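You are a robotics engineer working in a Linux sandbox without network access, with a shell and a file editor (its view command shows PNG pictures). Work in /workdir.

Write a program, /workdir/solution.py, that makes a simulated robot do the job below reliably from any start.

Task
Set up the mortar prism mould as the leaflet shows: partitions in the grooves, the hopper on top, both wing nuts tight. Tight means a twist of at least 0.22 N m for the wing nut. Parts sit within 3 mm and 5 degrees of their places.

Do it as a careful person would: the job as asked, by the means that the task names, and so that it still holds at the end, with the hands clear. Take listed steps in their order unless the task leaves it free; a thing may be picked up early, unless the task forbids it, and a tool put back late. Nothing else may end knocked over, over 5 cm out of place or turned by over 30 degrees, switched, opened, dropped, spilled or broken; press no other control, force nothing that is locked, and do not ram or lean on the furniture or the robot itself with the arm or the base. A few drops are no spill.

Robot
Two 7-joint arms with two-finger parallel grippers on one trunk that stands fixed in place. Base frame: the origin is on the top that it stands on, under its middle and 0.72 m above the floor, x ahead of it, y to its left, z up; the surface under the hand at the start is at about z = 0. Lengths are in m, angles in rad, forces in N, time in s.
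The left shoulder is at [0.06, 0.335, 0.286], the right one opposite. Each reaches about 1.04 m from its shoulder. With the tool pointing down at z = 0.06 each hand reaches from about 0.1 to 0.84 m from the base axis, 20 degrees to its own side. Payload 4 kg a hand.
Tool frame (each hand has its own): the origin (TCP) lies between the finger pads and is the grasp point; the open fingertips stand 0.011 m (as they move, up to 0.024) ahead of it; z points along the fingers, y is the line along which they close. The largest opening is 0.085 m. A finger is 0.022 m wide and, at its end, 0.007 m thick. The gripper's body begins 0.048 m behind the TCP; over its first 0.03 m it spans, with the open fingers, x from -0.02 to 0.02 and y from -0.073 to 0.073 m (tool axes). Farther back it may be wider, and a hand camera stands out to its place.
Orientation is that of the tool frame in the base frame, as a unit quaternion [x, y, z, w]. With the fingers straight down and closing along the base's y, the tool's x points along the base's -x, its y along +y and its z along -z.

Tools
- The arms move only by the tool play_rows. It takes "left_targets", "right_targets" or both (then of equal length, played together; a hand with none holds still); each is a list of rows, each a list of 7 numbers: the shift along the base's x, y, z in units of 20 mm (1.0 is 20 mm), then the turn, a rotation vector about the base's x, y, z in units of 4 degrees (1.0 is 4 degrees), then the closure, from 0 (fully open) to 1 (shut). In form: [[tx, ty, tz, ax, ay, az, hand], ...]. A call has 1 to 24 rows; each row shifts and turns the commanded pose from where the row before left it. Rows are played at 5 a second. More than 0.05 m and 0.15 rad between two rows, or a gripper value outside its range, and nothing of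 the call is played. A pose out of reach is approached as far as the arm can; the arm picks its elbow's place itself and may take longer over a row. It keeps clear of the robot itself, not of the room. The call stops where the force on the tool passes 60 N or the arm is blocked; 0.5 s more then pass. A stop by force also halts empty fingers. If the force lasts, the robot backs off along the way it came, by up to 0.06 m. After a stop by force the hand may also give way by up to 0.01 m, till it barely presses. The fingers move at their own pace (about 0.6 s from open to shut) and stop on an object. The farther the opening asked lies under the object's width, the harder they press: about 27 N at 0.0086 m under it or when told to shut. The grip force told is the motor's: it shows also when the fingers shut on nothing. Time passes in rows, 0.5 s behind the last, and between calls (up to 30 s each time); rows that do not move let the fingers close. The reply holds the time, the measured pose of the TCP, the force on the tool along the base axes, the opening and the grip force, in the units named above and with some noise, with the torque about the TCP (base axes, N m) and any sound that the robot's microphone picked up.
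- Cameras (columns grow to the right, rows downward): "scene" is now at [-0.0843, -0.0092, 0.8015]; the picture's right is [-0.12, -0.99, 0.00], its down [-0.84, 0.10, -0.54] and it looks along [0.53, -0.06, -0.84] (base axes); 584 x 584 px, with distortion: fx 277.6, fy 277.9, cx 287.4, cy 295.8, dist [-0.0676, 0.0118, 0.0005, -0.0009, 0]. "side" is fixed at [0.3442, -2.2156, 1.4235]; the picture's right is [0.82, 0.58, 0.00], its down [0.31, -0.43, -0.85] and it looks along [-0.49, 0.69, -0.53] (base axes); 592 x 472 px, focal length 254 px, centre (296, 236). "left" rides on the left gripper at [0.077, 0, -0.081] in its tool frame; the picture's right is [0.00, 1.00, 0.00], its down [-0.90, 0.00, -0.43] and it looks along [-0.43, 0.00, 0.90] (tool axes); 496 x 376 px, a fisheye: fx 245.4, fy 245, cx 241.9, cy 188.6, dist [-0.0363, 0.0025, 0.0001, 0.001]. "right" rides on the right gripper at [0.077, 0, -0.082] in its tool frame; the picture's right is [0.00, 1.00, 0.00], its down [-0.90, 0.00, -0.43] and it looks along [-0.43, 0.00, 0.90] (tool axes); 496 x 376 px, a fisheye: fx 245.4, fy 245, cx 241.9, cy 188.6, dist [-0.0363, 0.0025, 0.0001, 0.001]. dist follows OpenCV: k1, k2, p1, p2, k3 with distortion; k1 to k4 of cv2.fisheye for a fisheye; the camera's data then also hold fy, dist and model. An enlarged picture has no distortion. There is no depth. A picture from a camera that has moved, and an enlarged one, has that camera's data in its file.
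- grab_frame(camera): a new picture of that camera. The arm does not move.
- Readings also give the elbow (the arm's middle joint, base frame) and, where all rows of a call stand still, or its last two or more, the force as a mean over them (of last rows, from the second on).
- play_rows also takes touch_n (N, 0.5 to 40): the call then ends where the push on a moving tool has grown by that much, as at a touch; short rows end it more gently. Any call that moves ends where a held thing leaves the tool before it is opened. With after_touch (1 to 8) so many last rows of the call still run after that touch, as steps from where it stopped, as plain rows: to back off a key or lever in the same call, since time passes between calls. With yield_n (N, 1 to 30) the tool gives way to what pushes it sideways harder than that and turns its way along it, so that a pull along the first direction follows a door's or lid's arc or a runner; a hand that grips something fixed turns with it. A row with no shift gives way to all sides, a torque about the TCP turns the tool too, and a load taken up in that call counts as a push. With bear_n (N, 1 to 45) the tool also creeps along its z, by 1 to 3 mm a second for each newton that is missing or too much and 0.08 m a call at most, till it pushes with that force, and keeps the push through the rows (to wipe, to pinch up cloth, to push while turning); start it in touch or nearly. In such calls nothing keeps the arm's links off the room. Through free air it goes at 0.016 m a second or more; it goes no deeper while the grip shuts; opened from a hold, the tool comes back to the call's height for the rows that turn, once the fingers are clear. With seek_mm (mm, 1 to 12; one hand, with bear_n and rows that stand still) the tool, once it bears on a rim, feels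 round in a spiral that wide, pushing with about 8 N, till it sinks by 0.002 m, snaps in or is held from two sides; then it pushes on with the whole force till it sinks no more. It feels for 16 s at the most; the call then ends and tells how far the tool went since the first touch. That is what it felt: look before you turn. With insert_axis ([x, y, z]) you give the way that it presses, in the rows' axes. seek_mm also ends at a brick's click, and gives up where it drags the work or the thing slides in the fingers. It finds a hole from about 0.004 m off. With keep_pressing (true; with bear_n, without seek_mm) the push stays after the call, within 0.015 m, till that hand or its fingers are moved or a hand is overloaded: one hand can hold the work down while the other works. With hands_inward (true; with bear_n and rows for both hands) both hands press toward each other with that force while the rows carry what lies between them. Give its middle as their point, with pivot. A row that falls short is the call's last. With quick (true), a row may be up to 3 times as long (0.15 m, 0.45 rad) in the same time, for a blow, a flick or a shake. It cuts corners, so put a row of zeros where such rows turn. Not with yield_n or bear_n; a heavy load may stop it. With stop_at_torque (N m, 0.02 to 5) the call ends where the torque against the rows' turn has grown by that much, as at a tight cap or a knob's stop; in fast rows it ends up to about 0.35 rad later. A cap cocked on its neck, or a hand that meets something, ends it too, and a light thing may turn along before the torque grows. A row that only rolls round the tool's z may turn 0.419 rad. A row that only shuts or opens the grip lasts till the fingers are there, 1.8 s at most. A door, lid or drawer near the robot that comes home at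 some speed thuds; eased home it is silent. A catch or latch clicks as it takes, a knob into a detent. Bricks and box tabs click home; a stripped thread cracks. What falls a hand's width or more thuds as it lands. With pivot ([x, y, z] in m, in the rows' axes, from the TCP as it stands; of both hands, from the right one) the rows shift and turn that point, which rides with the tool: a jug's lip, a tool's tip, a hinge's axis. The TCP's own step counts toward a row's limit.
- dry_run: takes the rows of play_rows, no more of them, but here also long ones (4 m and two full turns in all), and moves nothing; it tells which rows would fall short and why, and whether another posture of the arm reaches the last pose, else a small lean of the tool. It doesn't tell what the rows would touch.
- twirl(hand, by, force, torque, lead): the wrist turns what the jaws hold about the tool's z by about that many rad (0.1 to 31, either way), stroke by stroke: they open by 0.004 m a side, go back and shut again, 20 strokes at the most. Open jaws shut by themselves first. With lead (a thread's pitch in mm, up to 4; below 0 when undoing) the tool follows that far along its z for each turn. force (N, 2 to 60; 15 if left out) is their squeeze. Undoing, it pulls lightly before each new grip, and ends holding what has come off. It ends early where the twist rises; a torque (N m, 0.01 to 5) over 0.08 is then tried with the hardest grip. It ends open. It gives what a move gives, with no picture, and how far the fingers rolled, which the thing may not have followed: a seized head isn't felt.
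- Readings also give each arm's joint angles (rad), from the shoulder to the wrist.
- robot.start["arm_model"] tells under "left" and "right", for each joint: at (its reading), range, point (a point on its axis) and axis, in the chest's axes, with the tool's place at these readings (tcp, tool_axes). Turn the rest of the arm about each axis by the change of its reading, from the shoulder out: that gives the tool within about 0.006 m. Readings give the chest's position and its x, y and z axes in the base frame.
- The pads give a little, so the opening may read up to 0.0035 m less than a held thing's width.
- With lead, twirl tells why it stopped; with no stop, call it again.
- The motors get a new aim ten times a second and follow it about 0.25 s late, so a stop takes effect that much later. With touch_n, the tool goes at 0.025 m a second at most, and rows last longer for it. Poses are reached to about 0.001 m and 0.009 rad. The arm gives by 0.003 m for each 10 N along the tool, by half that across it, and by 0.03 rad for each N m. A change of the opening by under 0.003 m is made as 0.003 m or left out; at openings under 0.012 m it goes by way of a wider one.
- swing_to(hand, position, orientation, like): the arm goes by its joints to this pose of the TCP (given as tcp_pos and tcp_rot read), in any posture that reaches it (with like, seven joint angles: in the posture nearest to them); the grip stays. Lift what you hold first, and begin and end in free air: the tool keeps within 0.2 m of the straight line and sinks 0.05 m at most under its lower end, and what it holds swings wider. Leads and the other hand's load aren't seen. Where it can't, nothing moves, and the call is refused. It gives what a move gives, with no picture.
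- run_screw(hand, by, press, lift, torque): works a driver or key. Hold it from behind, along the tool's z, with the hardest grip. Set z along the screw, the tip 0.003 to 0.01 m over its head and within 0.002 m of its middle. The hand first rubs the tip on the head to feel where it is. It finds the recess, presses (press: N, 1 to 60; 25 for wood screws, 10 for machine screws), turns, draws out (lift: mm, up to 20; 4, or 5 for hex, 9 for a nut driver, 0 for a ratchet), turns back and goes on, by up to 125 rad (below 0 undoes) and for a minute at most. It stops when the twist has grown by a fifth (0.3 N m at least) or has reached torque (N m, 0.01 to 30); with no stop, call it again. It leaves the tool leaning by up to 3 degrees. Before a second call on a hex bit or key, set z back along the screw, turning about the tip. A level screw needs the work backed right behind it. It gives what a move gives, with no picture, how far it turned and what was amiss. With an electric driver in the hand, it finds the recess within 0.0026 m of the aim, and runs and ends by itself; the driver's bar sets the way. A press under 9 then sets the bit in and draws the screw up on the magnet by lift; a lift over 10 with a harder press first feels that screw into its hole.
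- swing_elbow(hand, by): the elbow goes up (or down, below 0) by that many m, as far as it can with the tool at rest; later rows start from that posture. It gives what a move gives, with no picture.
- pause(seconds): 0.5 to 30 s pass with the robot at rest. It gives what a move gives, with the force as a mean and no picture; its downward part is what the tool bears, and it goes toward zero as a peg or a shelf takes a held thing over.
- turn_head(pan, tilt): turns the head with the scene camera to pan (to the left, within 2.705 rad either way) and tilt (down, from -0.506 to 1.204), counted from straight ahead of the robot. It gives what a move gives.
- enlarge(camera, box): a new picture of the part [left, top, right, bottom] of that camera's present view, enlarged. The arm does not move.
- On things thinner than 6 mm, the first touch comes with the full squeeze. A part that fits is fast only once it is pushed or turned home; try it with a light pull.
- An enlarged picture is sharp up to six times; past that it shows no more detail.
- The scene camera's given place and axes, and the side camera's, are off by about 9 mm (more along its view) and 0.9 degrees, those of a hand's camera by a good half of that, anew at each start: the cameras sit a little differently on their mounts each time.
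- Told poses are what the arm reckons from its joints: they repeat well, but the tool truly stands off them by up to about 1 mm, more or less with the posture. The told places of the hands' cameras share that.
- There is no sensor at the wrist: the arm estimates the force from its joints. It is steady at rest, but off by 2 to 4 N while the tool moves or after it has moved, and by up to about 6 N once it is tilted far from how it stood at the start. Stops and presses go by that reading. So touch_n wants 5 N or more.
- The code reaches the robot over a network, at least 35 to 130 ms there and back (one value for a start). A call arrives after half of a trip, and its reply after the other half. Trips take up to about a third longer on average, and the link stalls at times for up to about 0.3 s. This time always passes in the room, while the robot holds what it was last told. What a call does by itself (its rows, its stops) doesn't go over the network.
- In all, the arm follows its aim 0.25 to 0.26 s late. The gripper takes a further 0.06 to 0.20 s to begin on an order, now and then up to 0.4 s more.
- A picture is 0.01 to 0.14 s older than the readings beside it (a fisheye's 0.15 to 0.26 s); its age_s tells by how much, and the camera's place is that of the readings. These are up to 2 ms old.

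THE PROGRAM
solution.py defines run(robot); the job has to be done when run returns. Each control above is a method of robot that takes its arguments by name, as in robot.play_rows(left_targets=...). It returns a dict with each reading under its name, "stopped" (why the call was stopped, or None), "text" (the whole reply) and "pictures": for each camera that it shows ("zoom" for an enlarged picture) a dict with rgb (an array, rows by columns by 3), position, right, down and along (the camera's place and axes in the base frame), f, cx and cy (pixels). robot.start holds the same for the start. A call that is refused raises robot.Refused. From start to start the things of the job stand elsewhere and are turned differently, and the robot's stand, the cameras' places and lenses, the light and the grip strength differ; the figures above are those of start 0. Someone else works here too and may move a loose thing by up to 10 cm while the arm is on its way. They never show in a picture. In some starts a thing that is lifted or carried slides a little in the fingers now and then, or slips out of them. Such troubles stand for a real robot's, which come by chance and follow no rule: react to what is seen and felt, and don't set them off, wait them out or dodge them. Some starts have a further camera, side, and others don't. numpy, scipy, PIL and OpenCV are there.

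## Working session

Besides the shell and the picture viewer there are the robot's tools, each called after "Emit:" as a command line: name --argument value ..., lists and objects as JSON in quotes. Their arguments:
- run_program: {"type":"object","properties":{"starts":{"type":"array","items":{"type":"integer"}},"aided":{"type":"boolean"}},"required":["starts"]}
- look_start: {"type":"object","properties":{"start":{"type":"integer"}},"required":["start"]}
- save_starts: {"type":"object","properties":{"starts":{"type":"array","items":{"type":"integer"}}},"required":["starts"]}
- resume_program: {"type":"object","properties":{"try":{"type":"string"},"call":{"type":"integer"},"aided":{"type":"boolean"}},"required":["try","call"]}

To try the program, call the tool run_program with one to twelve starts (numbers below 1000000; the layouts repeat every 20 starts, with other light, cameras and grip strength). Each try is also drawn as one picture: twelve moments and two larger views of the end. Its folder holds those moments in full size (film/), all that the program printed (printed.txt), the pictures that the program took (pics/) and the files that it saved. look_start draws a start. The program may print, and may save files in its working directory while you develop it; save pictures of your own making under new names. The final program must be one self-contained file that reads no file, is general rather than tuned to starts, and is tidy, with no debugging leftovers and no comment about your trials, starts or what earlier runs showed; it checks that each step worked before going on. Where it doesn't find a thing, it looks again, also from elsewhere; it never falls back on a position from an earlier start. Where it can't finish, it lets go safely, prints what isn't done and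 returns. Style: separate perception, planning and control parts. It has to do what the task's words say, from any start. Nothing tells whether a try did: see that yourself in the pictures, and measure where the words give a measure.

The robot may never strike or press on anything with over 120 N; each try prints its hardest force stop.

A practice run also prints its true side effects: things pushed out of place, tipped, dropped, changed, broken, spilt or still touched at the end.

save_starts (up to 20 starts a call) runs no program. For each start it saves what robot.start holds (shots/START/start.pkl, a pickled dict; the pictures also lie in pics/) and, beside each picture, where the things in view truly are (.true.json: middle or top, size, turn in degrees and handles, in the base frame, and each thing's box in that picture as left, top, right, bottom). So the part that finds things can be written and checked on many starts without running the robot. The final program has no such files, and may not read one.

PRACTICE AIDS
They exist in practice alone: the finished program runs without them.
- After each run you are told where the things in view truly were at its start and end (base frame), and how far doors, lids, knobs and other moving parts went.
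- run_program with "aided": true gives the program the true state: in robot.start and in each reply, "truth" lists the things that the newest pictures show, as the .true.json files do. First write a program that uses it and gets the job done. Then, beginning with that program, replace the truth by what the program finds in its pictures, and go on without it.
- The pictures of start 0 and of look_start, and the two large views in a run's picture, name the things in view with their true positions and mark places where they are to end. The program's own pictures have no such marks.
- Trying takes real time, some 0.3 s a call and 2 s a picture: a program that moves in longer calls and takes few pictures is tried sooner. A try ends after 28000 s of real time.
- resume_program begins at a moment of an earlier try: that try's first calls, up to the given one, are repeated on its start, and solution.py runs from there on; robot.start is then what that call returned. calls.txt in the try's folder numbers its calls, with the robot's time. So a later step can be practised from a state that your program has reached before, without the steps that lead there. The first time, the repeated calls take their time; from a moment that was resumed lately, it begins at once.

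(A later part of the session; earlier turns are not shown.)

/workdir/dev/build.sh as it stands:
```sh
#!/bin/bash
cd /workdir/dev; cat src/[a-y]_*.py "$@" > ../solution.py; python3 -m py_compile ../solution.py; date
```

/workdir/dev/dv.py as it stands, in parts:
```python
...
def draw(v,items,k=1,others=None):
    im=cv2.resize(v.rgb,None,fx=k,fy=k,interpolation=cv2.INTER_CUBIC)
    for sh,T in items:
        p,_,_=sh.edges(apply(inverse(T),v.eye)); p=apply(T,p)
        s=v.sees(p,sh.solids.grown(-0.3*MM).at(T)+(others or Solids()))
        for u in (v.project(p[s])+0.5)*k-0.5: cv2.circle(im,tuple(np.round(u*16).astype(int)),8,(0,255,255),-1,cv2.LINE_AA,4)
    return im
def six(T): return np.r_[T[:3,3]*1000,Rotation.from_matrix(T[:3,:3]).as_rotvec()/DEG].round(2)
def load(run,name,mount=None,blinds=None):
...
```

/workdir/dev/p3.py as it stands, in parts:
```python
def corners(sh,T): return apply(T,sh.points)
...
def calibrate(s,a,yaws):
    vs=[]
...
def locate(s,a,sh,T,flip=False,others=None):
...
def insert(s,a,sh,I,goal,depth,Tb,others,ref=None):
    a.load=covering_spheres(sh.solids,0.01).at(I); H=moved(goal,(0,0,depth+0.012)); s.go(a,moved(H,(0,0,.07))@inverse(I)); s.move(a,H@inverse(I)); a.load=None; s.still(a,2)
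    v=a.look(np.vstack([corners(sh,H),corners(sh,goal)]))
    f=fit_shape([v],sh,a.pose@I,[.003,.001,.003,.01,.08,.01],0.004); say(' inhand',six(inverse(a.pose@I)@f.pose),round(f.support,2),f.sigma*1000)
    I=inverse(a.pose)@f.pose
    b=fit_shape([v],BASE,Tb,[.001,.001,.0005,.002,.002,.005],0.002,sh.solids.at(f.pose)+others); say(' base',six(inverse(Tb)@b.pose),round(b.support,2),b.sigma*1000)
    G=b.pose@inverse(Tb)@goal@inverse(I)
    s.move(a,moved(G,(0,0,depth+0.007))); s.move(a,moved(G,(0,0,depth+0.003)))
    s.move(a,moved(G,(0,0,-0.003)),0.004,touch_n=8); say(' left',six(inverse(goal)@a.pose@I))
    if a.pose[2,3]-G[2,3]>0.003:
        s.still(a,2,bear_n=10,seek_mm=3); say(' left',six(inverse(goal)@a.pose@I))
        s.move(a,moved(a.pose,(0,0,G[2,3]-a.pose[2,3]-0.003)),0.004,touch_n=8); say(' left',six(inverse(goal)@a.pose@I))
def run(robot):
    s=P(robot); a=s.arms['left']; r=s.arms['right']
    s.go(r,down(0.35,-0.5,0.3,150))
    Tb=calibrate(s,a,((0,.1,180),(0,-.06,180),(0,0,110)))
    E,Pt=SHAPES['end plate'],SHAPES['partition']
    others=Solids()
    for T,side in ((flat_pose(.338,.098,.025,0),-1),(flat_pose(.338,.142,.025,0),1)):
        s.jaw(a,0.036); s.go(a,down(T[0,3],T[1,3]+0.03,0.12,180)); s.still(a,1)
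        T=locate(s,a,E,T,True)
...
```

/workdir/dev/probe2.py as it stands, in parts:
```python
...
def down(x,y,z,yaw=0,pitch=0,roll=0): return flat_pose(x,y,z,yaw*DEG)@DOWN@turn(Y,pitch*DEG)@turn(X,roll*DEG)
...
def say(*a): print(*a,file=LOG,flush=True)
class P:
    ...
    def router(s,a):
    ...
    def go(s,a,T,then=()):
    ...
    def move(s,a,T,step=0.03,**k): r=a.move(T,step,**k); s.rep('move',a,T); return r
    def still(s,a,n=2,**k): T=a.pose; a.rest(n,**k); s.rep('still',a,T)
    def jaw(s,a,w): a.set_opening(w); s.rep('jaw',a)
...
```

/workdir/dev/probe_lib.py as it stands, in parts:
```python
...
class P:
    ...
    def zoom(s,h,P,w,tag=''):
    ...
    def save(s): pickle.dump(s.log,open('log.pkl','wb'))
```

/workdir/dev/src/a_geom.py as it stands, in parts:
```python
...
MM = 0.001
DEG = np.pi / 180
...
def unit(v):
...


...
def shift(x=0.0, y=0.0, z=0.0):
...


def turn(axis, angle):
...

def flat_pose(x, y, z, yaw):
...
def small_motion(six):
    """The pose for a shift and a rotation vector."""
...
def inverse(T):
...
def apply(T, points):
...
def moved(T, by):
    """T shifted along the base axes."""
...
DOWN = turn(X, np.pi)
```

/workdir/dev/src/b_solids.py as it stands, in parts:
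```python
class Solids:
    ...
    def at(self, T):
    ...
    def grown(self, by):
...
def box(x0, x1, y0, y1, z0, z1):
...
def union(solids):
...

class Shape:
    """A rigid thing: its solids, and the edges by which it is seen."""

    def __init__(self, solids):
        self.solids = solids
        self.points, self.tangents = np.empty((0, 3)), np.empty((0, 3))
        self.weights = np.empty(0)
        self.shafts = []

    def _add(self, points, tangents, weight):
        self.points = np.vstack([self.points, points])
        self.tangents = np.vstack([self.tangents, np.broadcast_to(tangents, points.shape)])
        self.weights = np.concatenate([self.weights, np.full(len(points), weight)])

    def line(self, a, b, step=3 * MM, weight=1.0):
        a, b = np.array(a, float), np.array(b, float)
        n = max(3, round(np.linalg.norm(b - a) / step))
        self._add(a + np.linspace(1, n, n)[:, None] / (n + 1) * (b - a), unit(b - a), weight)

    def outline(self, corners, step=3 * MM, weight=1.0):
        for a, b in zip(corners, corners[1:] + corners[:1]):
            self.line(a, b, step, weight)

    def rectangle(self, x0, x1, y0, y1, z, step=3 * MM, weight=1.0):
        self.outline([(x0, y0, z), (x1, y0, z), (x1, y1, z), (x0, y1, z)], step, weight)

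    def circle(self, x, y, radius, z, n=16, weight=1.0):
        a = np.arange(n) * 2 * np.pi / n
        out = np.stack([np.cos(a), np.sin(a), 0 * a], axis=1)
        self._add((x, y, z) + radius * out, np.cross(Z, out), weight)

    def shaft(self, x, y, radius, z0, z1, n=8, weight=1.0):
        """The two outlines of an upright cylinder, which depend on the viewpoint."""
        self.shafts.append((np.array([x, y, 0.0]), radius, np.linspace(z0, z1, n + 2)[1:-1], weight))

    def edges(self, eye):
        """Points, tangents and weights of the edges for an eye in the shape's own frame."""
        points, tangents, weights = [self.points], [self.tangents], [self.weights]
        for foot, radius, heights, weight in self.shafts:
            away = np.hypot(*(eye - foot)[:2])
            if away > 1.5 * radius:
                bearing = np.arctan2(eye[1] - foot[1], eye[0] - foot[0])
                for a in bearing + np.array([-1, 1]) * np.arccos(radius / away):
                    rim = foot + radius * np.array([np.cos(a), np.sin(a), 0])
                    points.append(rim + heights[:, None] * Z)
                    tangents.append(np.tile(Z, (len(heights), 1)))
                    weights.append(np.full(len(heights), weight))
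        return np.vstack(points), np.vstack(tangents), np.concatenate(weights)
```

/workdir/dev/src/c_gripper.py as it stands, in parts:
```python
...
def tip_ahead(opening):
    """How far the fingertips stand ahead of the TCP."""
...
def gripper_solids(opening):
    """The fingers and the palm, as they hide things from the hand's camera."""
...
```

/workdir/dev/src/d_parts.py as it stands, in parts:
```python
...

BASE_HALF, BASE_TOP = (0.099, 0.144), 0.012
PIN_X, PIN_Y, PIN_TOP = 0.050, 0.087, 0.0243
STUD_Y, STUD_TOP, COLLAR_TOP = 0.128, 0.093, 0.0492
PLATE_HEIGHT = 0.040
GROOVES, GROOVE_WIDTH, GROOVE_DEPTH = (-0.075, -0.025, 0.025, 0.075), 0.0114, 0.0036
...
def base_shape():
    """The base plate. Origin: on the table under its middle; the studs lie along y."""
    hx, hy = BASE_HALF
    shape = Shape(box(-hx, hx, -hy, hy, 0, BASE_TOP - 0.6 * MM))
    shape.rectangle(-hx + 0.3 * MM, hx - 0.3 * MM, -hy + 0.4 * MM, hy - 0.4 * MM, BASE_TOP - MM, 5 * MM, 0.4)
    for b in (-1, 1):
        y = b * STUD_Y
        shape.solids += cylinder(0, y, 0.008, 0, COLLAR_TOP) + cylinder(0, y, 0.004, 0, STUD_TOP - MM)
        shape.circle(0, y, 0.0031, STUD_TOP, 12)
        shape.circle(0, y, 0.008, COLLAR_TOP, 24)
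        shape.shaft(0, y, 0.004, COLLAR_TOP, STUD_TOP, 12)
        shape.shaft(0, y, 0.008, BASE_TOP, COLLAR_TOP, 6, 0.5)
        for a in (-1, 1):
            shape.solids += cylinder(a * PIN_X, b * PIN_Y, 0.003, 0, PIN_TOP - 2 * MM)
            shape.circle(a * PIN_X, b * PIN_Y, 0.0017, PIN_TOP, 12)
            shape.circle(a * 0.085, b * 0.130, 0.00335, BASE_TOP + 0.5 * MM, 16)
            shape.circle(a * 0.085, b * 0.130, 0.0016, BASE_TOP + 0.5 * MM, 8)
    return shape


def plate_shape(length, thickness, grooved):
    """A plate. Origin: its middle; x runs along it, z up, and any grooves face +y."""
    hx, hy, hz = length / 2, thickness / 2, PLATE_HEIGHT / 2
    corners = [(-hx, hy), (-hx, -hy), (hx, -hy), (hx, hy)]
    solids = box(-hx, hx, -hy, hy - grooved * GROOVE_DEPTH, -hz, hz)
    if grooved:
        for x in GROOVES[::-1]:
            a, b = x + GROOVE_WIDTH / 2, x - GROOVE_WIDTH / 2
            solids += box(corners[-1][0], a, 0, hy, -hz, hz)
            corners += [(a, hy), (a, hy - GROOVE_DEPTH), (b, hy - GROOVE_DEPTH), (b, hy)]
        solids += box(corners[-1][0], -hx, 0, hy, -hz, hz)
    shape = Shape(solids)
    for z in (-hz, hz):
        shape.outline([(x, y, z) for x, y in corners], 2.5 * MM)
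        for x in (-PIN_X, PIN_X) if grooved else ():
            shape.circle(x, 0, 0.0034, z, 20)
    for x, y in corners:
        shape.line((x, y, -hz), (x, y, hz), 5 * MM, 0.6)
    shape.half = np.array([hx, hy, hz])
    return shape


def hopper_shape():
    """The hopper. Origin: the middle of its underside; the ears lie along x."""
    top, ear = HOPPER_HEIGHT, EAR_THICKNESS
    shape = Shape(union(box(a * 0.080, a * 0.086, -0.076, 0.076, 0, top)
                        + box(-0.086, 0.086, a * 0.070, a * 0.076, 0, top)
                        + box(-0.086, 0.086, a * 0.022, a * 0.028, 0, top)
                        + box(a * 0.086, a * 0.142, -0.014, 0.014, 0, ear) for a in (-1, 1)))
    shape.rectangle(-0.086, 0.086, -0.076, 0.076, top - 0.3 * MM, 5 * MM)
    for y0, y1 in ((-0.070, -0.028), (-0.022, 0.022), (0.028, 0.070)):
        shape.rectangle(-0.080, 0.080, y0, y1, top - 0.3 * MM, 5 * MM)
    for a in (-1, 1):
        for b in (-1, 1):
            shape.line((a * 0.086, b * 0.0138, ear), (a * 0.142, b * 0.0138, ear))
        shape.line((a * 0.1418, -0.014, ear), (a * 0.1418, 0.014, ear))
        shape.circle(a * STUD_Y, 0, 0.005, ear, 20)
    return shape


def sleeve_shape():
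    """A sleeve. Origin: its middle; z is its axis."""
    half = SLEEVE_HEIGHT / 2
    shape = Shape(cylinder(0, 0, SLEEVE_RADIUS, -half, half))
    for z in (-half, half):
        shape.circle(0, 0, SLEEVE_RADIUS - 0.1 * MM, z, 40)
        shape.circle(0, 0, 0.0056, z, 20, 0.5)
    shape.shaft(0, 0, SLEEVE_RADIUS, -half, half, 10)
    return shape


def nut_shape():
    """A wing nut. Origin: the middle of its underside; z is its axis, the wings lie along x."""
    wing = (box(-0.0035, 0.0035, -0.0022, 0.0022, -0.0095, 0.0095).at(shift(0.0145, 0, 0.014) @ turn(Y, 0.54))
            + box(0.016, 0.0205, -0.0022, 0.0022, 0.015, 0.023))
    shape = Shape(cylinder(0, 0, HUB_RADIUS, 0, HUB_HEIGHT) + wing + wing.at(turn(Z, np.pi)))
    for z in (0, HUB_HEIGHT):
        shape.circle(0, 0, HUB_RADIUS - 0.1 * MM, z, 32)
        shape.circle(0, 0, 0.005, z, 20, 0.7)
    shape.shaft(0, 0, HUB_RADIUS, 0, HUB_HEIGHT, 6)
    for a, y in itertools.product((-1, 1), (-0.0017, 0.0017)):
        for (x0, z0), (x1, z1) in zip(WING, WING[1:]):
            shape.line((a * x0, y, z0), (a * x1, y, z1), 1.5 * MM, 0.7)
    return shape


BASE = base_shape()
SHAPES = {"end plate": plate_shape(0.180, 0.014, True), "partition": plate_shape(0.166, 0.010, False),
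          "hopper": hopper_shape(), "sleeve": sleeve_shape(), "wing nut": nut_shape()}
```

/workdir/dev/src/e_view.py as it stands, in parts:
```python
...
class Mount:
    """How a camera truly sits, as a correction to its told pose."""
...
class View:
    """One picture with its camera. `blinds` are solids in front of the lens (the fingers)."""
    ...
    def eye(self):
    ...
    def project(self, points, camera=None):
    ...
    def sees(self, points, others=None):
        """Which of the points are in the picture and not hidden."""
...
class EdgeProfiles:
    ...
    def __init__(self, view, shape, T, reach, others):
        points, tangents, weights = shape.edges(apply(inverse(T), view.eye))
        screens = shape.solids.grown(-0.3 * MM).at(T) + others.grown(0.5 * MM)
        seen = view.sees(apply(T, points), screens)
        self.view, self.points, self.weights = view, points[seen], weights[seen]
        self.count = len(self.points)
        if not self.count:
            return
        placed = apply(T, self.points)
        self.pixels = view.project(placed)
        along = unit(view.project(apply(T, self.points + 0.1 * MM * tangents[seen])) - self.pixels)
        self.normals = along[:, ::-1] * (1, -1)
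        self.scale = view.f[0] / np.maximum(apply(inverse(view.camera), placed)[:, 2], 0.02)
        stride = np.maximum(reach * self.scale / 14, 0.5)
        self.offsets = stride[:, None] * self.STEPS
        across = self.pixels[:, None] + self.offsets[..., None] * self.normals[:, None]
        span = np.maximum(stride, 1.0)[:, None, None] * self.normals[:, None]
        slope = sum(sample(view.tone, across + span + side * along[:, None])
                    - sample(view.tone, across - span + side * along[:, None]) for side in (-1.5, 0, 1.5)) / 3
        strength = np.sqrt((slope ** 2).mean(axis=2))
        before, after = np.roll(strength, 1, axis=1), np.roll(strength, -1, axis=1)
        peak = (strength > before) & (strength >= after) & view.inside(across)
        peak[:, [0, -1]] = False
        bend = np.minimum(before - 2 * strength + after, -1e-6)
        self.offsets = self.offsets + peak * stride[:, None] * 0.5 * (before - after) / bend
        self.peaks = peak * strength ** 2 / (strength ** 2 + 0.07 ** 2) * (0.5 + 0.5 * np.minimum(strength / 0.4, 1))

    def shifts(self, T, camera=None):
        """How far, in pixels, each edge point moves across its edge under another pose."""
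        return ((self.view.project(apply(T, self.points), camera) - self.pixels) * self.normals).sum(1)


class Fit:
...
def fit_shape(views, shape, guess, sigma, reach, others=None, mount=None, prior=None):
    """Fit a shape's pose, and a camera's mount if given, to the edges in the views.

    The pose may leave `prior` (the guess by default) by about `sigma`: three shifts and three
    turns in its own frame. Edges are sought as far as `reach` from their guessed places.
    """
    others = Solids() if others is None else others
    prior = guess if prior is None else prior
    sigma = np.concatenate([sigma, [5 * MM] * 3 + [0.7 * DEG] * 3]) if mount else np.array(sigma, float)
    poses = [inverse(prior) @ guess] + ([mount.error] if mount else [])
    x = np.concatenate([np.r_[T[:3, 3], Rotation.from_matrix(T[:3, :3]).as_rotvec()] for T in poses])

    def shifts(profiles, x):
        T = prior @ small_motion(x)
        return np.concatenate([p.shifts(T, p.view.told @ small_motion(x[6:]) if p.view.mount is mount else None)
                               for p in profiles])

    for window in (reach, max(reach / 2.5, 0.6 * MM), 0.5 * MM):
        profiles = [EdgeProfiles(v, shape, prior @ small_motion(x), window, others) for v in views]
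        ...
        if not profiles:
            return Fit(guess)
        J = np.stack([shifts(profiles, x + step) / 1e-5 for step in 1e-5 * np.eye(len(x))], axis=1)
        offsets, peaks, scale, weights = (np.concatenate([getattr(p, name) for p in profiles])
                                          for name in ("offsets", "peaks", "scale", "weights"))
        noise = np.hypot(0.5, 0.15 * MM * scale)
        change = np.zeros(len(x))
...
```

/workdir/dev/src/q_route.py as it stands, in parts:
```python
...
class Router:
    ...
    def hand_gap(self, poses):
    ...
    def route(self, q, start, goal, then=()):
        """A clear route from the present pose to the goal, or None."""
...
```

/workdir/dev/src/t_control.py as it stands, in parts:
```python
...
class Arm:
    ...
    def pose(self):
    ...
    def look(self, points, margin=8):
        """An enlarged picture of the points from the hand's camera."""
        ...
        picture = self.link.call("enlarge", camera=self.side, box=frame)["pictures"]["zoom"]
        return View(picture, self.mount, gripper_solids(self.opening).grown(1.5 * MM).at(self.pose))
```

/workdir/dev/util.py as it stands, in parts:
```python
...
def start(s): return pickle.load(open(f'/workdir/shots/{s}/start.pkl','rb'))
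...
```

View /workdir/pics/a.png

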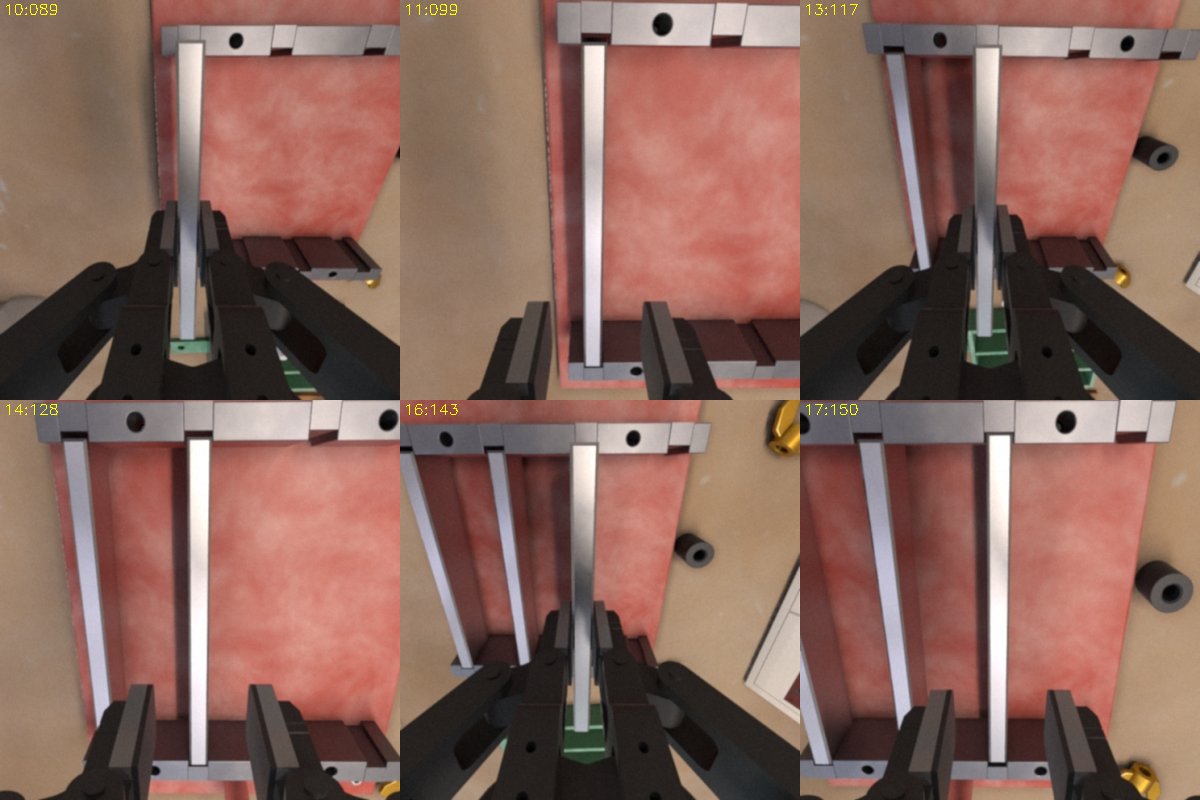

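```bash
cd /workdir/dev && python3 - <<'E'
s=open('src/d_parts.py').read()
s=s.replace("(0.099, 0.144), 0.012","(0.100, 0.145), 0.012").replace("0.087, 0.0243","0.087, 0.0263").replace("0.128, 0.093, 0.0492","0.128, 0.095, 0.0512")
s=s.replace("""    shape = Shape(box(-hx, hx, -hy, hy, 0, BASE_TOP - 0.6 * MM))
    shape.rectangle(-hx + 0.3 * MM, hx - 0.3 * MM, -hy + 0.4 * MM, hy - 0.4 * MM, BASE_TOP - MM, 5 * MM, 0.4)
""","""    shape = Shape(box(-hx, hx, -hy, hy, 0, BASE_TOP - 0.5 * MM))
    shape.rectangle(-hx + 0.6 * MM, hx - 0.6 * MM, -hy + 0.6 * MM, hy - 0.6 * MM, BASE_TOP, 5 * MM, 0.4)
""")
s=s.replace("0.00335, BASE_TOP + 0.5 * MM, 16)","0.00335, 0.0145, 16)").replace("shape.circle(a * 0.085, b * 0.130, 0.0016, BASE_TOP + 0.5 * MM, 8)","shape.hole(a * 0.085, b * 0.130, 0.0016, 0.0145, 8)")
s=s.replace("shape.circle(x, 0, 0.0034, z, 20)","shape.hole(x, 0, 0.0034, z, 20)").replace("shape.circle(a * STUD_Y, 0, 0.005, ear, 20)","shape.hole(a * STUD_Y, 0, 0.005, ear, 20)")
s=s.replace("shape.circle(0, 0, 0.0056, z, 20, 0.5)","shape.hole(0, 0, 0.0056, z, 20, 0.5)").replace("shape.circle(0, 0, 0.005, z, 20, 0.7)","shape.hole(0, 0, 0.005, z, 20, 0.7)")
s=s.replace("shape.rectangle(-0.080, 0.080, y0, y1, top","shape.rectangle(0.080, -0.080, y0, y1, top")
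open('src/d_parts.py','w').write(s)

s=open('src/b_solids.py').read()
a=s.index("class Shape:")
s=s[:a]+'''class Shape:
    """A rigid thing: its solids, and the edges by which it is seen.

    An edge point is a row of place, tangent, outward direction and weight.
    """

    def __init__(self, solids):
        self.solids, self.rows, self.shafts = solids, np.empty((0, 10)), []

    @property
    def points(self):
        return self.rows[:, :3]

    @staticmethod
    def _rows(points, tangents, outward, weight):
        return np.hstack([points, np.broadcast_to(tangents, points.shape),
                          np.broadcast_to(outward, points.shape), np.full((len(points), 1), weight)])

    def line(self, a, b, step=3 * MM, weight=1.0, outward=(0, 0, 0)):
        a, b = np.array(a, float), np.array(b, float)
        n = max(3, round(np.linalg.norm(b - a) / step))
        points = a + np.linspace(1, n, n)[:, None] / (n + 1) * (b - a)
        self.rows = np.vstack([self.rows, self._rows(points, unit(b - a), outward, weight)])

    def outline(self, corners, step=3 * MM, weight=1.0):
        """A level polygon, anticlockwise round the material."""
        for a, b in zip(corners, corners[1:] + corners[:1]):
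            self.line(a, b, step, weight, np.cross(unit(np.subtract(b, a)), Z))

    def rectangle(self, x0, x1, y0, y1, z, step=3 * MM, weight=1.0):
        self.outline([(x0, y0, z), (x1, y0, z), (x1, y1, z), (x0, y1, z)], step, weight)

    def circle(self, x, y, radius, z, n=16, weight=1.0, facing=1):
        a = np.arange(n) * 2 * np.pi / n
        out = np.stack([np.cos(a), np.sin(a), 0 * a], axis=1)
        ring = self._rows((x, y, z) + radius * out, np.cross(Z, out), facing * out, weight)
        self.rows = np.vstack([self.rows, ring])

    def hole(self, x, y, radius, z, n=16, weight=1.0):
        self.circle(x, y, radius, z, n, weight, facing=-1)

    def shaft(self, x, y, radius, z0, z1, n=8, weight=1.0):
        """The two outlines of an upright cylinder, which depend on the viewpoint."""
        self.shafts.append((np.array([x, y, 0.0]), radius, np.linspace(z0, z1, n + 2)[1:-1], weight))

    def edges(self, eye):
        """The edge points for an eye in the shape's own frame."""
        rows = [self.rows]
        for foot, radius, heights, weight in self.shafts:
            away = np.hypot(*(eye - foot)[:2])
            if away > 1.5 * radius:
                bearing = np.arctan2(eye[1] - foot[1], eye[0] - foot[0])
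                for a in bearing + np.array([-1, 1]) * np.arccos(radius / away):
                    out = np.array([np.cos(a), np.sin(a), 0])
                    rows.append(self._rows(foot + radius * out + heights[:, None] * Z, Z, out, weight))
        return np.vstack(rows)


class Group:
    """Several shapes that are fitted as one rigid thing."""

    def __init__(self, members):
        self.members = members
        self.solids = union(shape.solids.at(T) for shape, T in members)
        self.points = np.vstack([apply(T, shape.points) for shape, T in members])

    def edges(self, eye):
        placed = []
        for shape, T in self.members:
            rows = shape.edges(apply(inverse(T), eye))
            placed.append(np.hstack([apply(T, rows[:, :3]), rows[:, 3:6] @ T[:3, :3].T,
                                     rows[:, 6:9] @ T[:3, :3].T, rows[:, 9:]]))
        return np.vstack(placed)
'''
open('src/b_solids.py','w').write(s)

s=open('src/e_view.py').read()
s=s.replace("""        points, tangents, weights = shape.edges(apply(inverse(T), view.eye))
""","""        rows = shape.edges(apply(inverse(T), view.eye))
""")
s=s.replace("""        seen = view.sees(apply(T, points), screens)
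        self.view, self.points, self.weights = view, points[seen], weights[seen]
        self.count = len(self.points)
""","""        rows = rows[view.sees(apply(T, rows[:, :3]), screens)]
        self.points, tangents, self.outward, self.weights = rows[:, :3], rows[:, 3:6], rows[:, 6:9], rows[:, 9]
        self.view, self.count = view, len(rows)
""").replace("tangents[seen]","tangents")
s=s.replace('''    def shifts(self, T, camera=None):
        """How far, in pixels, each edge point moves across its edge under another pose."""
        return ((self.view.project(apply(T, self.points), camera) - self.pixels) * self.normals).sum(1)
''','''    def shifts(self, T, swell, camera=None):
        """How far, in pixels, each edge point moves across its edge under another pose."""
        points = apply(T, self.points + swell * self.outward)
        return ((self.view.project(points, camera) - self.pixels) * self.normals).sum(1)
''')
s=s.replace("""    turns in its own frame. Edges are sought as far as `reach` from their guessed places.
""","""    turns in its own frame. Edges are sought as far as `reach` from their guessed places. Bevels
    and glare make a thing look a little thinner or thicker, so that swell is fitted too.
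""")
s=s.replace("""    sigma = np.concatenate([sigma, [5 * MM] * 3 + [0.7 * DEG] * 3]) if mount else np.array(sigma, float)
""","""    sigma = np.array([*sigma, *([5 * MM] * 3 + [0.7 * DEG] * 3 if mount else []), 0.3 * MM])
""")
s=s.replace("as_rotvec()] for T in poses])","as_rotvec()] for T in poses] + [[0.0]])")
s=s.replace("""        return np.concatenate([p.shifts(T, p.view.told @ small_motion(x[6:]) if p.view.mount is mount else None)
                               for p in profiles])
""","""        error = small_motion(x[6:]) if mount else None
        return np.concatenate([p.shifts(T, x[-1], p.view.told @ error if p.view.mount is mount else None)
                               for p in profiles])
""")
s=s.replace("""        J = np.stack([shifts(profiles, x + step) / 1e-5 for step in 1e-5 * np.eye(len(x))], axis=1)
""","""        now = shifts(profiles, x)
        J = np.stack([(shifts(profiles, x + step) - now) / 1e-5 for step in 1e-5 * np.eye(len(x))], axis=1)
""")
s=s.replace("""        noise = np.hypot(0.5, 0.15""","""        offsets = offsets - now[:, None]
        noise = np.hypot(0.5, 0.15""")
open('src/e_view.py','w').write(s)
s=open('dv.py').read()
s=s.replace("p,_,_=sh.edges(apply(inverse(T),v.eye)); p=apply(T,p)","p=apply(T,sh.edges(apply(inverse(T),v.eye))[:,:3])")
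open('dv.py','w').write(s)
s=open('src/t_control.py').read()
s=s.replace("gripper_solids(self.opening).grown(1.5 * MM).at(self.pose)","gripper_solids(self.opening).at(self.pose)")
open('src/t_control.py','w').write(s)
E
tail -2 ../runs/019_start8/calls.txt
python3 - <<'E'
exec(open('/workdir/dev/dv.py').read())
ids=sorted(int(f.split('/')[-1][:3]) for f in glob.glob('/workdir/runs/019_start8/pics/*zoom.png'))
m=Mount(); vs=[load(19,i,m) for i in ids]
TB=flat_pose(.3333,-.0926,0,0)
for reach in (0.006,0.002): f=fit_shape(vs[:3],BASE,TB,[.004,.004,1e-4,1e-4,1e-4,.02],reach,mount=m)
print(six(f.pose),f.support,six(m.error)); Tb=f.pose
L=np.array([[0,1,0],[-.9,0,-.43],[-.43,0,.9]]).T; lens=pose((.077,0,-.081),Rotation.from_matrix(L).as_matrix())
lens=None
st=start(8); T0=pose(st['left_tcp_pos'],Rotation.from_quat(st['left_tcp_rot']).as_matrix()); lens=inverse(T0)@View(st['pictures']['left'],Mount()).told
E_,Pt=SHAPES['end plate'],SHAPES['partition']
ends=[(E_,shift(0,sd*PIN_Y,.032)@turn(Z,np.pi*(sd>0))) for sd in (-1,1)]
for k in (10,13,16):
    v=vs[k]; tool=v.told@inverse(lens); v.blinds=gripper_solids(0.01).at(tool)
    I=inverse(shift(0,0,0.027)@turn(Z,np.pi)@DOWN)
    g=fit_shape([v],Pt,tool@I,[.003,.001,.003,.01,.03,.01],0.004); print('inhand',six(inverse(tool@I)@g.pose),g.support,g.sigma*1000)
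    G=Group([(BASE,np.eye(4))]+ends)
    b=fit_shape([v],G,Tb,[.001,.001,.0005,.002,.002,.005],0.002,Pt.solids.at(g.pose)); print('  mould',six(inverse(Tb)@b.pose),b.support,b.sigma*1000)
    v=vs[k+1]; v.blinds=gripper_solids(0.03).at(v.told@inverse(lens))
    T=Tb@shift(GROOVES[(k-10)//3],0,.032)@turn(Z,np.pi/2)
    g=fit_shape([v],Pt,T,[.002,.002,.003,.01,.01,.01],0.003,G.solids.at(Tb)); print('  seated',six(inverse(T)@g.pose),g.support,g.sigma*1000)
save('a.png',np.hstack([draw(vs[16],[(G,b.pose)],2)[:500],draw(vs[17],[(G,Tb),(Pt,g.pose)],2)[:500]]))
E
```

```text
123 219.6 s play_rows
124 219.8 s enlarge
[331.93 -92.9    0.     0.     0.    -0.12] 0.8437832083826292 [-2.08  0.81  1.68  0.12 -0.14  0.15]
inhand [ 0.13 -1.44  0.89  0.18 -0.68 -0.15] 0.8821705059387299 [ 0.3251  0.2042  1.4911  9.7111 18.2513  1.6638]
  mould [-0.1  -0.6   0.36 -0.12 -0.01  0.14] 0.8180702206188072 [0.1127 0.0693 0.1567 1.4003 1.4843 0.7345]
  seated [-0.17  1.25 -2.1  -0.03  0.25  0.1 ] 0.9034175334323923 [0.2873 0.2091 2.9038 9.9429 9.7762 1.2983]
inhand [-0.4  -1.41 -1.75  0.17 -0.54 -0.06] 0.9417341391637895 [ 0.306   0.2033  1.3848  9.7572 16.741   1.4293]
  mould [-1.41  0.02  0.09  0.09  0.02 -0.57] 0.7112803916623618 [0.1084 0.0637 0.1585 1.2732 1.6789 0.712 ]
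  seated [-0.17  0.15 -1.73  0.    0.25 -0.09] 0.9131794874671594 [0.3217 0.2041 2.8936 9.8967 9.7799 1.1937]
inhand [-0.16 -1.38 -1.76  0.16 -0.28 -0.01] 0.8890435545834006 [ 0.3154  0.2035  1.3906  9.764  16.6404  1.4354]
  mould [ 0.05  0.37  0.17 -0.09  0.02  0.23] 0.701765116062417 [0.0929 0.0654 0.1473 1.3036 1.543  0.7061]
  seated [ 0.77  0.56 -0.58 -0.04  0.22  0.05] 0.9059829059829061 [0.2846 0.2029 0.9065 9.8693 9.3513 1.1073]
```

View /workdir/pics/a.png

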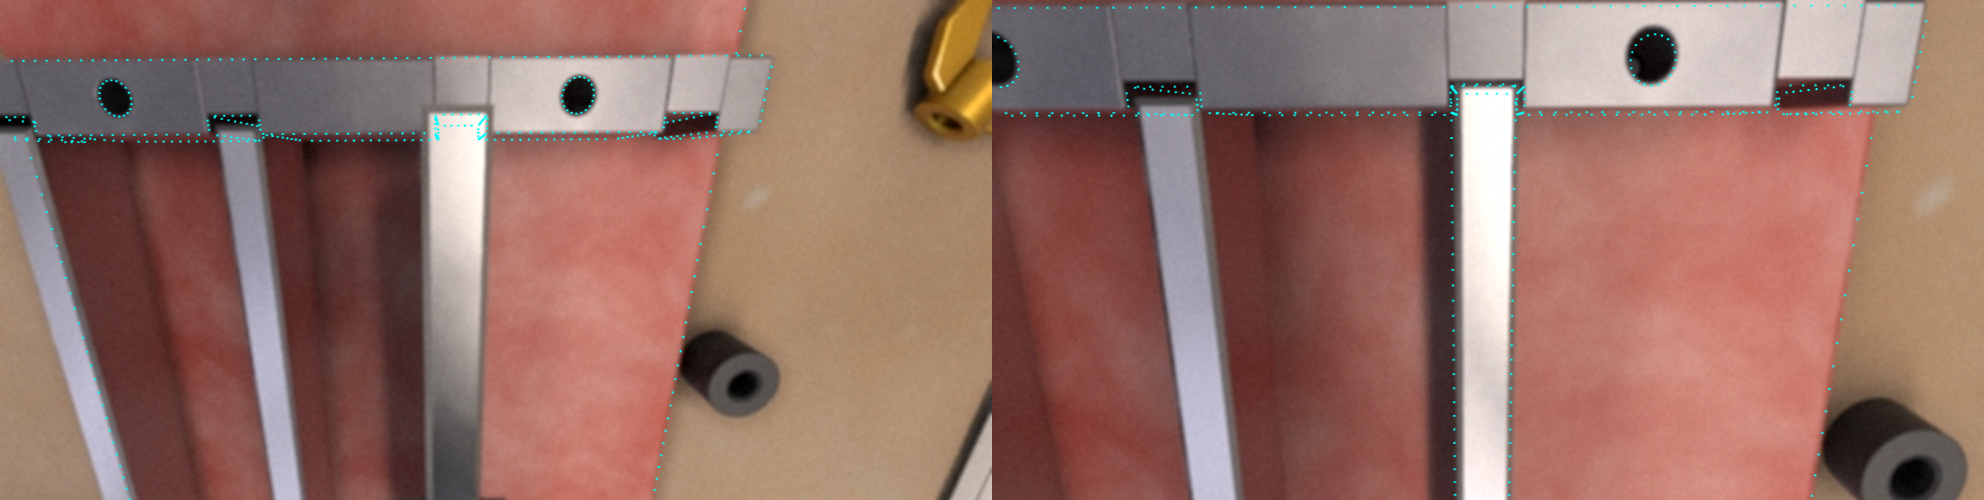

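```bash
cd /workdir/dev && python3 - <<'E'
s=open('p3.py').read()
s=s[:s.index("def run(robot)")]
s=s.replace("[.003,.001,.003,.01,.08,.01]","[.002,.002,.002,.01,.02,.01]")
open('plib.py','w').write(s)
E
cat > p5.py <<'E'
def run(robot):
    s=P(robot); a=s.arms['right']; l=s.arms['left']; a.mount.error=np.eye(4)
    s.go(l,down(0.33,0.25,0.3,180))
    E,Pt,H,S,N=(SHAPES[k] for k in ('end plate','partition','hopper','sleeve','wing nut'))
    Tb=calibrate(s,a,((0,-.1,180),(0,.04,180),(0,0,90),(0,0,0)))
    mould=box(-.09,.09,-.094,.094,0,.052).at(Tb); s.solids+=mould
    T=flat_pose(.38,-.373,0,5*DEG)
    s.jaw(a,0.072); s.go(a,down(.38,-.373,0.17,185)); s.still(a,1); T=locate(s,a,H,T)
    G=T@shift(0,0,0.03)@turn(Z,np.pi)@DOWN
    s.go(a,moved(G,(0,0,.05)),[G]); s.move(a,G,touch_n=10); s.jaw(a,0); I=inverse(a.pose)@T; s.move(a,moved(G,(0,0,.14)))
    insert(s,a,H,I,Tb@shift(0,0,0.052)@turn(Z,-90*DEG),0.043,Tb,mould)
    s.jaw(a,0.07); s.move(a,moved(a.pose,(0,0,.08)))
    s.solids+=H.solids.at(Tb@shift(0,0,0.052)@turn(Z,90*DEG))
    T=flat_pose(.448,-.081,.013,90*DEG); G=T@shift(0,0,0.017)@DOWN@turn(Z,0)
    s.jaw(a,0.034); s.go(a,moved(G,(0.01,0,.08))); s.still(a,1); T=locate(s,a,S,T); T=flat_pose(*T[:2,3],.013,90*DEG)
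    G=T@shift(0,0,0.017)@DOWN@turn(Y,0)
    G=T@turn(X,25*DEG)@shift(0,0,0.017)@DOWN if 0 else T@turn(Z,-90*DEG)@DOWN@turn(Y,-25*DEG)@shift(0,0,-0.02)
    G=T@turn(Z,90*DEG)@DOWN@turn(Y,25*DEG)@shift(0,0,-0.02)
    say('gap',s.router(a).hand_gap([G]))
    s.go(a,moved(G,(0,0,.05)),[G]); s.move(a,G,touch_n=10); s.jaw(a,0); I=inverse(a.pose)@T; s.move(a,moved(G,(0,0,.13)))
    insert(s,a,S,I,Tb@shift(0,-STUD_Y,0.058+0.013)@turn(Z,90*DEG),0.037,Tb,mould)
    s.jaw(a,0.036); s.move(a,moved(a.pose,(0,0,.08)))
    # nut
    T=flat_pose(.46,-.234,.009,-20*DEG)@turn(X,90*DEG)@shift(0,0,-.0125)
    s.jaw(a,0.058); s.go(a,down(0.47,-0.22,0.13,-110)); s.still(a,1)
    v=a.look(corners(N,T)); f=fit_shape([v],N,T,[.002,1e-4,.002,1e-3,.05,1e-3],0.003); say('nut',six(inverse(T)@f.pose),f.support); T=f.pose
    # tool: y along the span, x towards the wings, z down
    g=pose((0,0,0.018),np.array([[0,0,1],[-1,0,0],[0,-1,0]]).T)
    G=T@g@turn(Y,-20*DEG)@shift(0.003,0,-(tip_ahead(0.042)-0.004))
    say('G',G,s.router(a).hand_gap([G]))
    s.go(a,moved(G,(0,0,.04)),[G]); s.move(a,G,touch_n=10); s.jaw(a,0); I=inverse(a.pose)@T; s.move(a,moved(G,(0,0,.13))); s.still(a,1)
    v=a.look(corners(N,a.pose@I)); f=fit_shape([v],N,a.pose@I,[.002,.002,.002,.1,.03,.03],0.003); say('nut in hand',six(inverse(a.pose@I)@f.pose),f.support)
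    for yaw in range(0,360,30):
        U=flat_pose(.36,-.38,0,yaw*DEG); Pl=U@inverse(I); ro=s.router(a)
        if ro.hand_gap([moved(Pl,(0,0,.01))])[0]>0.005 and ro.route(a.joints,a.pose,moved(Pl,(0,0,.04)),[Pl]): break
    say('yaw',yaw)
    s.go(a,moved(Pl,(0,0,.04)),[Pl]); s.move(a,moved(Pl,(0,0,-.002)),touch_n=6); s.jaw(a,0.058); s.move(a,moved(a.pose,(0,0,.06)))
    s.jaw(a,0.034); s.go(a,moved(U@DOWN,(0,0,0.08))); s.still(a,1)
    v=a.look(corners(N,U)); f=fit_shape([v],N,U,[.003,.003,1e-4,1e-3,1e-3,.1],0.004); say('upright',six(inverse(U)@f.pose),f.support,f.pose.tolist(),Tb.tolist(),a.mount.error.tolist())
E
./build.sh probe0.py probe2.py plib.py p5.py
```

```text
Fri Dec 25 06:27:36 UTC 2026
```

Emit:
resume_program --try "019_start8" --call 124

```text
start 8: the program ran to its end; ended at 341 s after 71 calls; force stops 0; side effects: none; picture: runs/020_start8/film.png
truly, at the start (base frame, m): partition plate middle [0.381, 0.374, 0.02], turned 152.0 degrees; partition plate middle [0.337, 0.293, 0.025], turned 1.0 degrees; partition plate middle [0.338, 0.23, 0.025], turned 0.0 degrees; partition plate middle [0.338, 0.186, 0.025], turned 0.0 degrees; grooved end plate middle [0.338, 0.142, 0.025], turned -90.0 degrees; grooved end plate middle [0.338, 0.098, 0.025], turned -90.0 degrees; filling hopper middle [0.38, -0.373, 0.014], turned 5.0 degrees; clamp sleeve middle [0.448, -0.081, 0.013], turned -98.0 degrees; clamp sleeve middle [0.49, 0.18, 0.013], turned -31.0 degrees; wing nut middle [0.503, 0.003, 0.009], turned 148.0 degrees; wing nut middle [0.46, -0.234, 0.009], turned -20.0 degrees; leaflet middle [0.647, -0.042, 0.133], turned -90.0 degrees; steel roller middle [0.451, -0.555, 0.021], turned -90.0 degrees
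truly, at the end (base frame, m): partition plate middle [0.381, 0.374, 0.02], turned 152.0 degrees; partition plate middle [0.358, -0.091, 0.032], turned -90.0 degrees; partition plate middle [0.308, -0.093, 0.032], turned -90.0 degrees; partition plate middle [0.257, -0.093, 0.032], turned -90.0 degrees; grooved end plate middle [0.333, -0.004, 0.032], turned 90.0 degrees; grooved end plate middle [0.333, -0.18, 0.032], turned -90.0 degrees; filling hopper middle [0.333, -0.091, 0.066], turned -90.0 degrees; clamp sleeve middle [0.333, -0.219, 0.071], turned -99.0 degrees; clamp sleeve middle [0.49, 0.18, 0.013], turned -31.0 degrees; wing nut middle [0.503, 0.003, 0.009], turned 148.0 degrees; wing nut middle [0.468, -0.23, 0.009], turned -22.0 degrees; steel roller middle [0.295, -0.555, 0.021], turned -90.0 degrees; steel roller middle [0.451, -0.555, 0.021], turned -90.0 degrees; steel roller middle [0.295, -0.617, 0.021], turned -90.0 degrees; steel roller middle [0.451, -0.617, 0.021], turned -90.0 degrees; steel roller middle [0.295, -0.679, 0.021], turned -90.0 degrees
```

```bash
cd /workdir; cut -c1-185 runs/020_start8/log.txt | grep -v " still \| jaw \| go " 
```

```text
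cal [-0.1   1.15 -0.    0.   -0.    0.16] 0.7483454245759266 [-0.94  3.25 -1.57 -0.36 -0.34 -0.05] [[0.9999820314301736, 0.0008879992788909727, -0.005928597984677626, -0.000941130288188
 locate [ 0.34  0.22 -0.    0.14  0.03 -0.29] 1.0 [0.0716 0.0693 0.1584 3.7131 1.9568 0.6748]
20 move [ 0.3804 -0.3726  0.0304] err [0.1 0.2 0.4] [-0.02 -0.15  0.1 ] F [ 1.5 -1.1 -1.4] [0.09, 0.16, 0.15] w 0.072 0.1 t 256.8
22 move [ 0.38   -0.3728  0.1698] err [-0.3  0.  -0.2] [-0.03 -0.04  0.1 ] F [ 1.2 -0.8 -6.2] [0.1, 0.09, 0.06] w 0.056 28.5 t 260.1
25 move [ 0.3337 -0.0922  0.1365] err [-0.1 -0.2 -0.9] [-0.29  0.13  0.28] F [ 1.  -2.4 -5. ] [0.32, 0.12, 0.09] w 0.056 29.4 t 270.3
 inhand [-0.02  0.51 -2.11  0.01 -0.2   0.17] 0.91 [0.0661 0.0555 0.0784 1.9155 1.1821 0.7274]
 base [-0.2   0.17  0.02 -0.03  0.01 -0.  ] 0.94 [0.165  0.1495 0.2484 1.6663 1.763  1.0792]
28 move [ 0.3334 -0.0922  0.1343] err [ 0.3 -0.3 -0.2] [-0.46  0.11 -0.04] F [ 0.5 -0.6 -4.5] [0.03, 0.04, 0.1] w 0.056 28.8 t 272.4
29 move [ 0.3333 -0.0916  0.1306] err [0.2 0.3 0.1] [ 0.1   0.19 -0.04] F [ 1.  -0.9 -5.4] [0.13, 0.1, 0.08] w 0.056 28.5 t 273.2
30 move [ 0.333  -0.0909  0.0847] err [-0.1  1.   3.2] [ 0.19  0.11 -0.04] F [ 1.2  0.1 -4. ] [-0.19, 0.2, 0.04] w 0.056 28.3 t 276.8 stopped in row 13 (right hand): the force on the to
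 left [-1.31 -0.35  0.19 -0.12  0.16 -0.04]
32 move [ 0.333  -0.0919  0.1658] err [-0.1 -1.1  1. ] [ 0.16 -0.49 -0.  ] F [ 0.2 -0.6 -0.5] [0.11, 0.1, -0.02] w 0.0709 0.2 t 279.3
 locate [ 0.78 -0.19  0.08 -0.2  -0.26  0.  ] 0.99 [ 0.3485  0.0801  0.8118  5.8729  6.1673 19.9999]
gap [0.0046]
38 move [ 0.4559 -0.0802  0.0315] err [-0.7  0.   0.4] [ 0.11  0.18 -0.02] F [ 1.4 -0.6  0.2] [-0.01, 0.15, 0.0] w 0.0335 0.0 t 289.1
40 move [ 0.4565 -0.0804  0.1612] err [-0.1 -0.2  0.1] [-0.   -0.04  0.  ] F [ 2.2 -0.2 -0.8] [-0.01, 0.23, -0.06] w 0.0216 28.9 t 292.0
42 move [ 0.3424 -0.2185  0.1378] err [ 1.2  0.9 -0.7] [-0.11  0.22 -0.08] F [ 1.5 -1.6 -0.7] [0.26, 0.21, -0.1] w 0.0216 28.5 t 294.9
 inhand [-0.17  0.15  0.63  0.4  -0.15  0.  ] 0.93 [ 0.0713  0.1925  0.9402  5.918   6.4144 10.    ]
 base [ 0.16 -0.63  0.01 -0.    0.   -0.03] 0.3 [0.6646 0.316  0.4992 1.9887 1.9943 3.8637]
45 move [ 0.3409 -0.2197  0.1324] err [-0.4  0.2 -0.5] [0.02 0.04 0.42] F [ 1.9 -2.1 -1. ] [0.28, 0.32, -0.07] w 0.0216 28.7 t 296.9
46 move [ 0.3413 -0.2205  0.129 ] err [ 0.  -0.6  0.1] [ 0.03  0.04 -0.06] F [ 1.6 -2.3  0.3] [0.21, 0.22, -0.04] w 0.0216 28.9 t 297.8
47 move [ 0.3411 -0.219   0.0893] err [-0.2  0.9  3.4] [ 0.03  0.04 -0.06] F [ 1.1 -2.2 -0.3] [0.15, 0.12, -0.03] w 0.0216 28.9 t 301.0 stopped in row 11 (right hand): the force on the 
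 left [ 0.25  0.09  0.38  0.04 -0.03 -0.08]
49 move [ 0.3412 -0.2193  0.1692] err [ 0.  -0.3 -0.1] [ 0.   -0.22  0.  ] F [ 2.3 -1.2 -2.4] [0.01, 0.48, -0.15] w 0.0356 0.1 t 303.3
nut [ 0.67 -0.01 -1.08  0.    0.25 -0.  ] 0.8784765751791112
G [[-0.3176 -0.9412  0.1156  0.4561]
 [-0.8844  0.3379  0.322  -0.247 ]
 [-0.3421  0.     -0.9397  0.0253]
 [ 0.      0.      0.      1.    ]] [-0.0055]
56 move [ 0.4569 -0.2475  0.0329] err [ 0.8 -0.5  7.6] [ 0.34  0.01 -0.33] F [ 0.  -2.8  0.7] [0.44, 0.31, 0.06] w 0.0588 0.6 t 318.7 stopped in row 2 (right hand): the force on the too
58 move [ 0.4559 -0.247   0.1558] err [-0.2 -0.   0.5] [-0.15  0.08 -0.25] F [ 0.8 -1.1 -0.7] [0.26, 0.24, 0.09] w 0.0 22.7 t 321.8
nut in hand [ 0.59  0.11 -0.23 -1.11  0.29  0.37] 0.10553318066175713
yaw 150
63 move [ 0.3478 -0.3992  0.0248] err [ 0.2  0.8 -0.3] [-0.   -0.12  0.31] F [-1.6  1.9 -2. ] [0.39, -0.04, -0.27] w 0.0 22.0 t 332.4
65 move [ 0.3478 -0.399   0.0854] err [0.  0.2 0.5] [-0.02  0.1   0.17] F [-0.5  2.  -1.4] [0.27, 0.2, -0.1] w 0.0588 0.1 t 335.1
upright [ 0.57 -0.44 -0.    0.    0.   -0.22] 0.013906731661598058 [[-0.8641351635050544, -0.50325979294402, 1.8722002413252054e-07, 0.35972506465919174], [0.5032597929413825, -0.864135
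```

```bash
cd /workdir/dev && grep -n "cal " ../runs/020_start8/log.txt | cut -c1-80 >/dev/null; sed -n 47,51p ../runs/020_start8/calls.txt; head -2 ../runs/020_start8/calls.txt; cat > p5.py <<'E'
def tr(robot):
    t=robot.grab_frame(camera='right')['truth']
    t=t['things'] if isinstance(t,dict) else t
    say('   truth',[(x['centre'],x['yaw'],x['tilt'],x['foot_top_z']) for x in t if 'nut' in x['name']])
def setup(robot):
    s=P(robot); a=s.arms['right']; a.mount.error=small_motion(np.r_[np.array([-0.94,3.25,-1.57])*MM,np.array([-.36,-.34,-.05])*DEG])
    Tb=TB@small_motion([-.0001,.00115,0,0,0,.16*DEG])
    s.solids+=box(-.09,.09,-.094,.094,0,.052).at(Tb)+SHAPES['hopper'].solids.at(Tb@shift(0,0,0.052)@turn(Z,90*DEG))
    return s,a,Tb,SHAPES['wing nut']
def run(robot):
    s,a,Tb,N=setup(robot)
    T=flat_pose(.503,.003,.009,148*DEG)@turn(X,90*DEG)@shift(0,0,-.0125)
    s.jaw(a,0.058); s.go(a,down(0.47,-0.02,0.15,58)); s.still(a,1)
    v=a.look(corners(N,T)); f=fit_shape([v],N,T,[.002,1e-4,.002,1e-3,.05,1e-3],0.003); say('nut',six(inverse(T)@f.pose),f.support); T=f.pose
    g=pose((0,0,0.018),np.array([[0,0,1],[-1,0,0],[0,-1,0]]).T)
    G=T@g@shift(0,0,-(tip_ahead(0.042)-0.006))
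    say('G',s.router(a).hand_gap([G]))
    s.go(a,moved(G,(0,0,.04)),[G]); s.move(a,G,touch_n=10); s.jaw(a,0); I=inverse(a.pose)@T; s.move(a,moved(G,(0,0,.13))); s.still(a,1)
    v=a.look(corners(N,a.pose@I)); f=fit_shape([v],N,a.pose@I,[.002,.002,.002,.1,.03,.03],0.003); say('nut in hand',six(inverse(a.pose@I)@f.pose),f.support)
    for yaw in range(0,360,30):
        U=flat_pose(.38,-.39,0,yaw*DEG); Pl=moved(U@turn(X,22*DEG),(0,0,.0034))@inverse(I)
        if Pl[2,2]>0: Pl=moved(U@turn(X,-22*DEG),(0,0,.0034))@inverse(I)
        ro=s.router(a); say(yaw,ro.hand_gap([moved(Pl,(0,0,.005))]),Pl[2,2])
        if ro.hand_gap([moved(Pl,(0,0,.005))])[0]>0.004 and ro.route(a.joints,a.pose,moved(Pl,(0,0,.04)),[Pl]): break
    s.go(a,moved(Pl,(0,0,.04)),[Pl]); s.move(a,moved(Pl,(0,0,-.002)),touch_n=6); tr(robot); s.jaw(a,0.058); s.move(a,moved(a.pose,(0,0,.06))); tr(robot)
    s.jaw(a,0.034); s.go(a,down(.38,-.39,.09,yaw%180+90)); s.still(a,1)
    v=a.look(corners(N,U)); f=fit_shape([v],N,U,[.003,.003,1e-4,1e-3,1e-3,.1],0.006); say('upright',six(inverse(U)@f.pose),f.support); T=f.pose
    for k in (0,1):
        G=T@turn(Z,k*np.pi)@shift(0,0,0.003+tip_ahead(0.018))@DOWN
        if s.router(a).route(a.joints,a.pose,moved(G,(0,0,.03)),[G]): break
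    s.go(a,moved(G,(0,0,.03)),[G]); s.move(a,G,touch_n=10); s.jaw(a,0); I=inverse(a.pose)@T; s.move(a,moved(G,(0,0,.13)))
    H=down(*apply(Tb,(0,-STUD_Y,0))[:2],STUD_TOP+0.012+I[2,3],180)
    s.go(a,H); s.still(a,2); tr(robot)
    v=a.look(np.vstack([corners(N,a.pose@I),corners(N,moved(a.pose@I,(0,0,-.03)))]))
    f=fit_shape([v],N,a.pose@I,[.002,.002,.002,.02,.02,.05],0.003); say('nut in hand',six(inverse(a.pose)@f.pose),f.support,f.sigma*1000)
    say(a.joints)
E
./build.sh probe0.py probe2.py plib.py p5.py
```

```text
47 84.6 s play_rows
48 84.7 s enlarge
49 85.6 s play_rows
50 86.4 s play_rows
51 88.0 s play_rows
1 2.5 s play_rows
2 4.5 s play_rows
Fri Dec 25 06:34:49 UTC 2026
```

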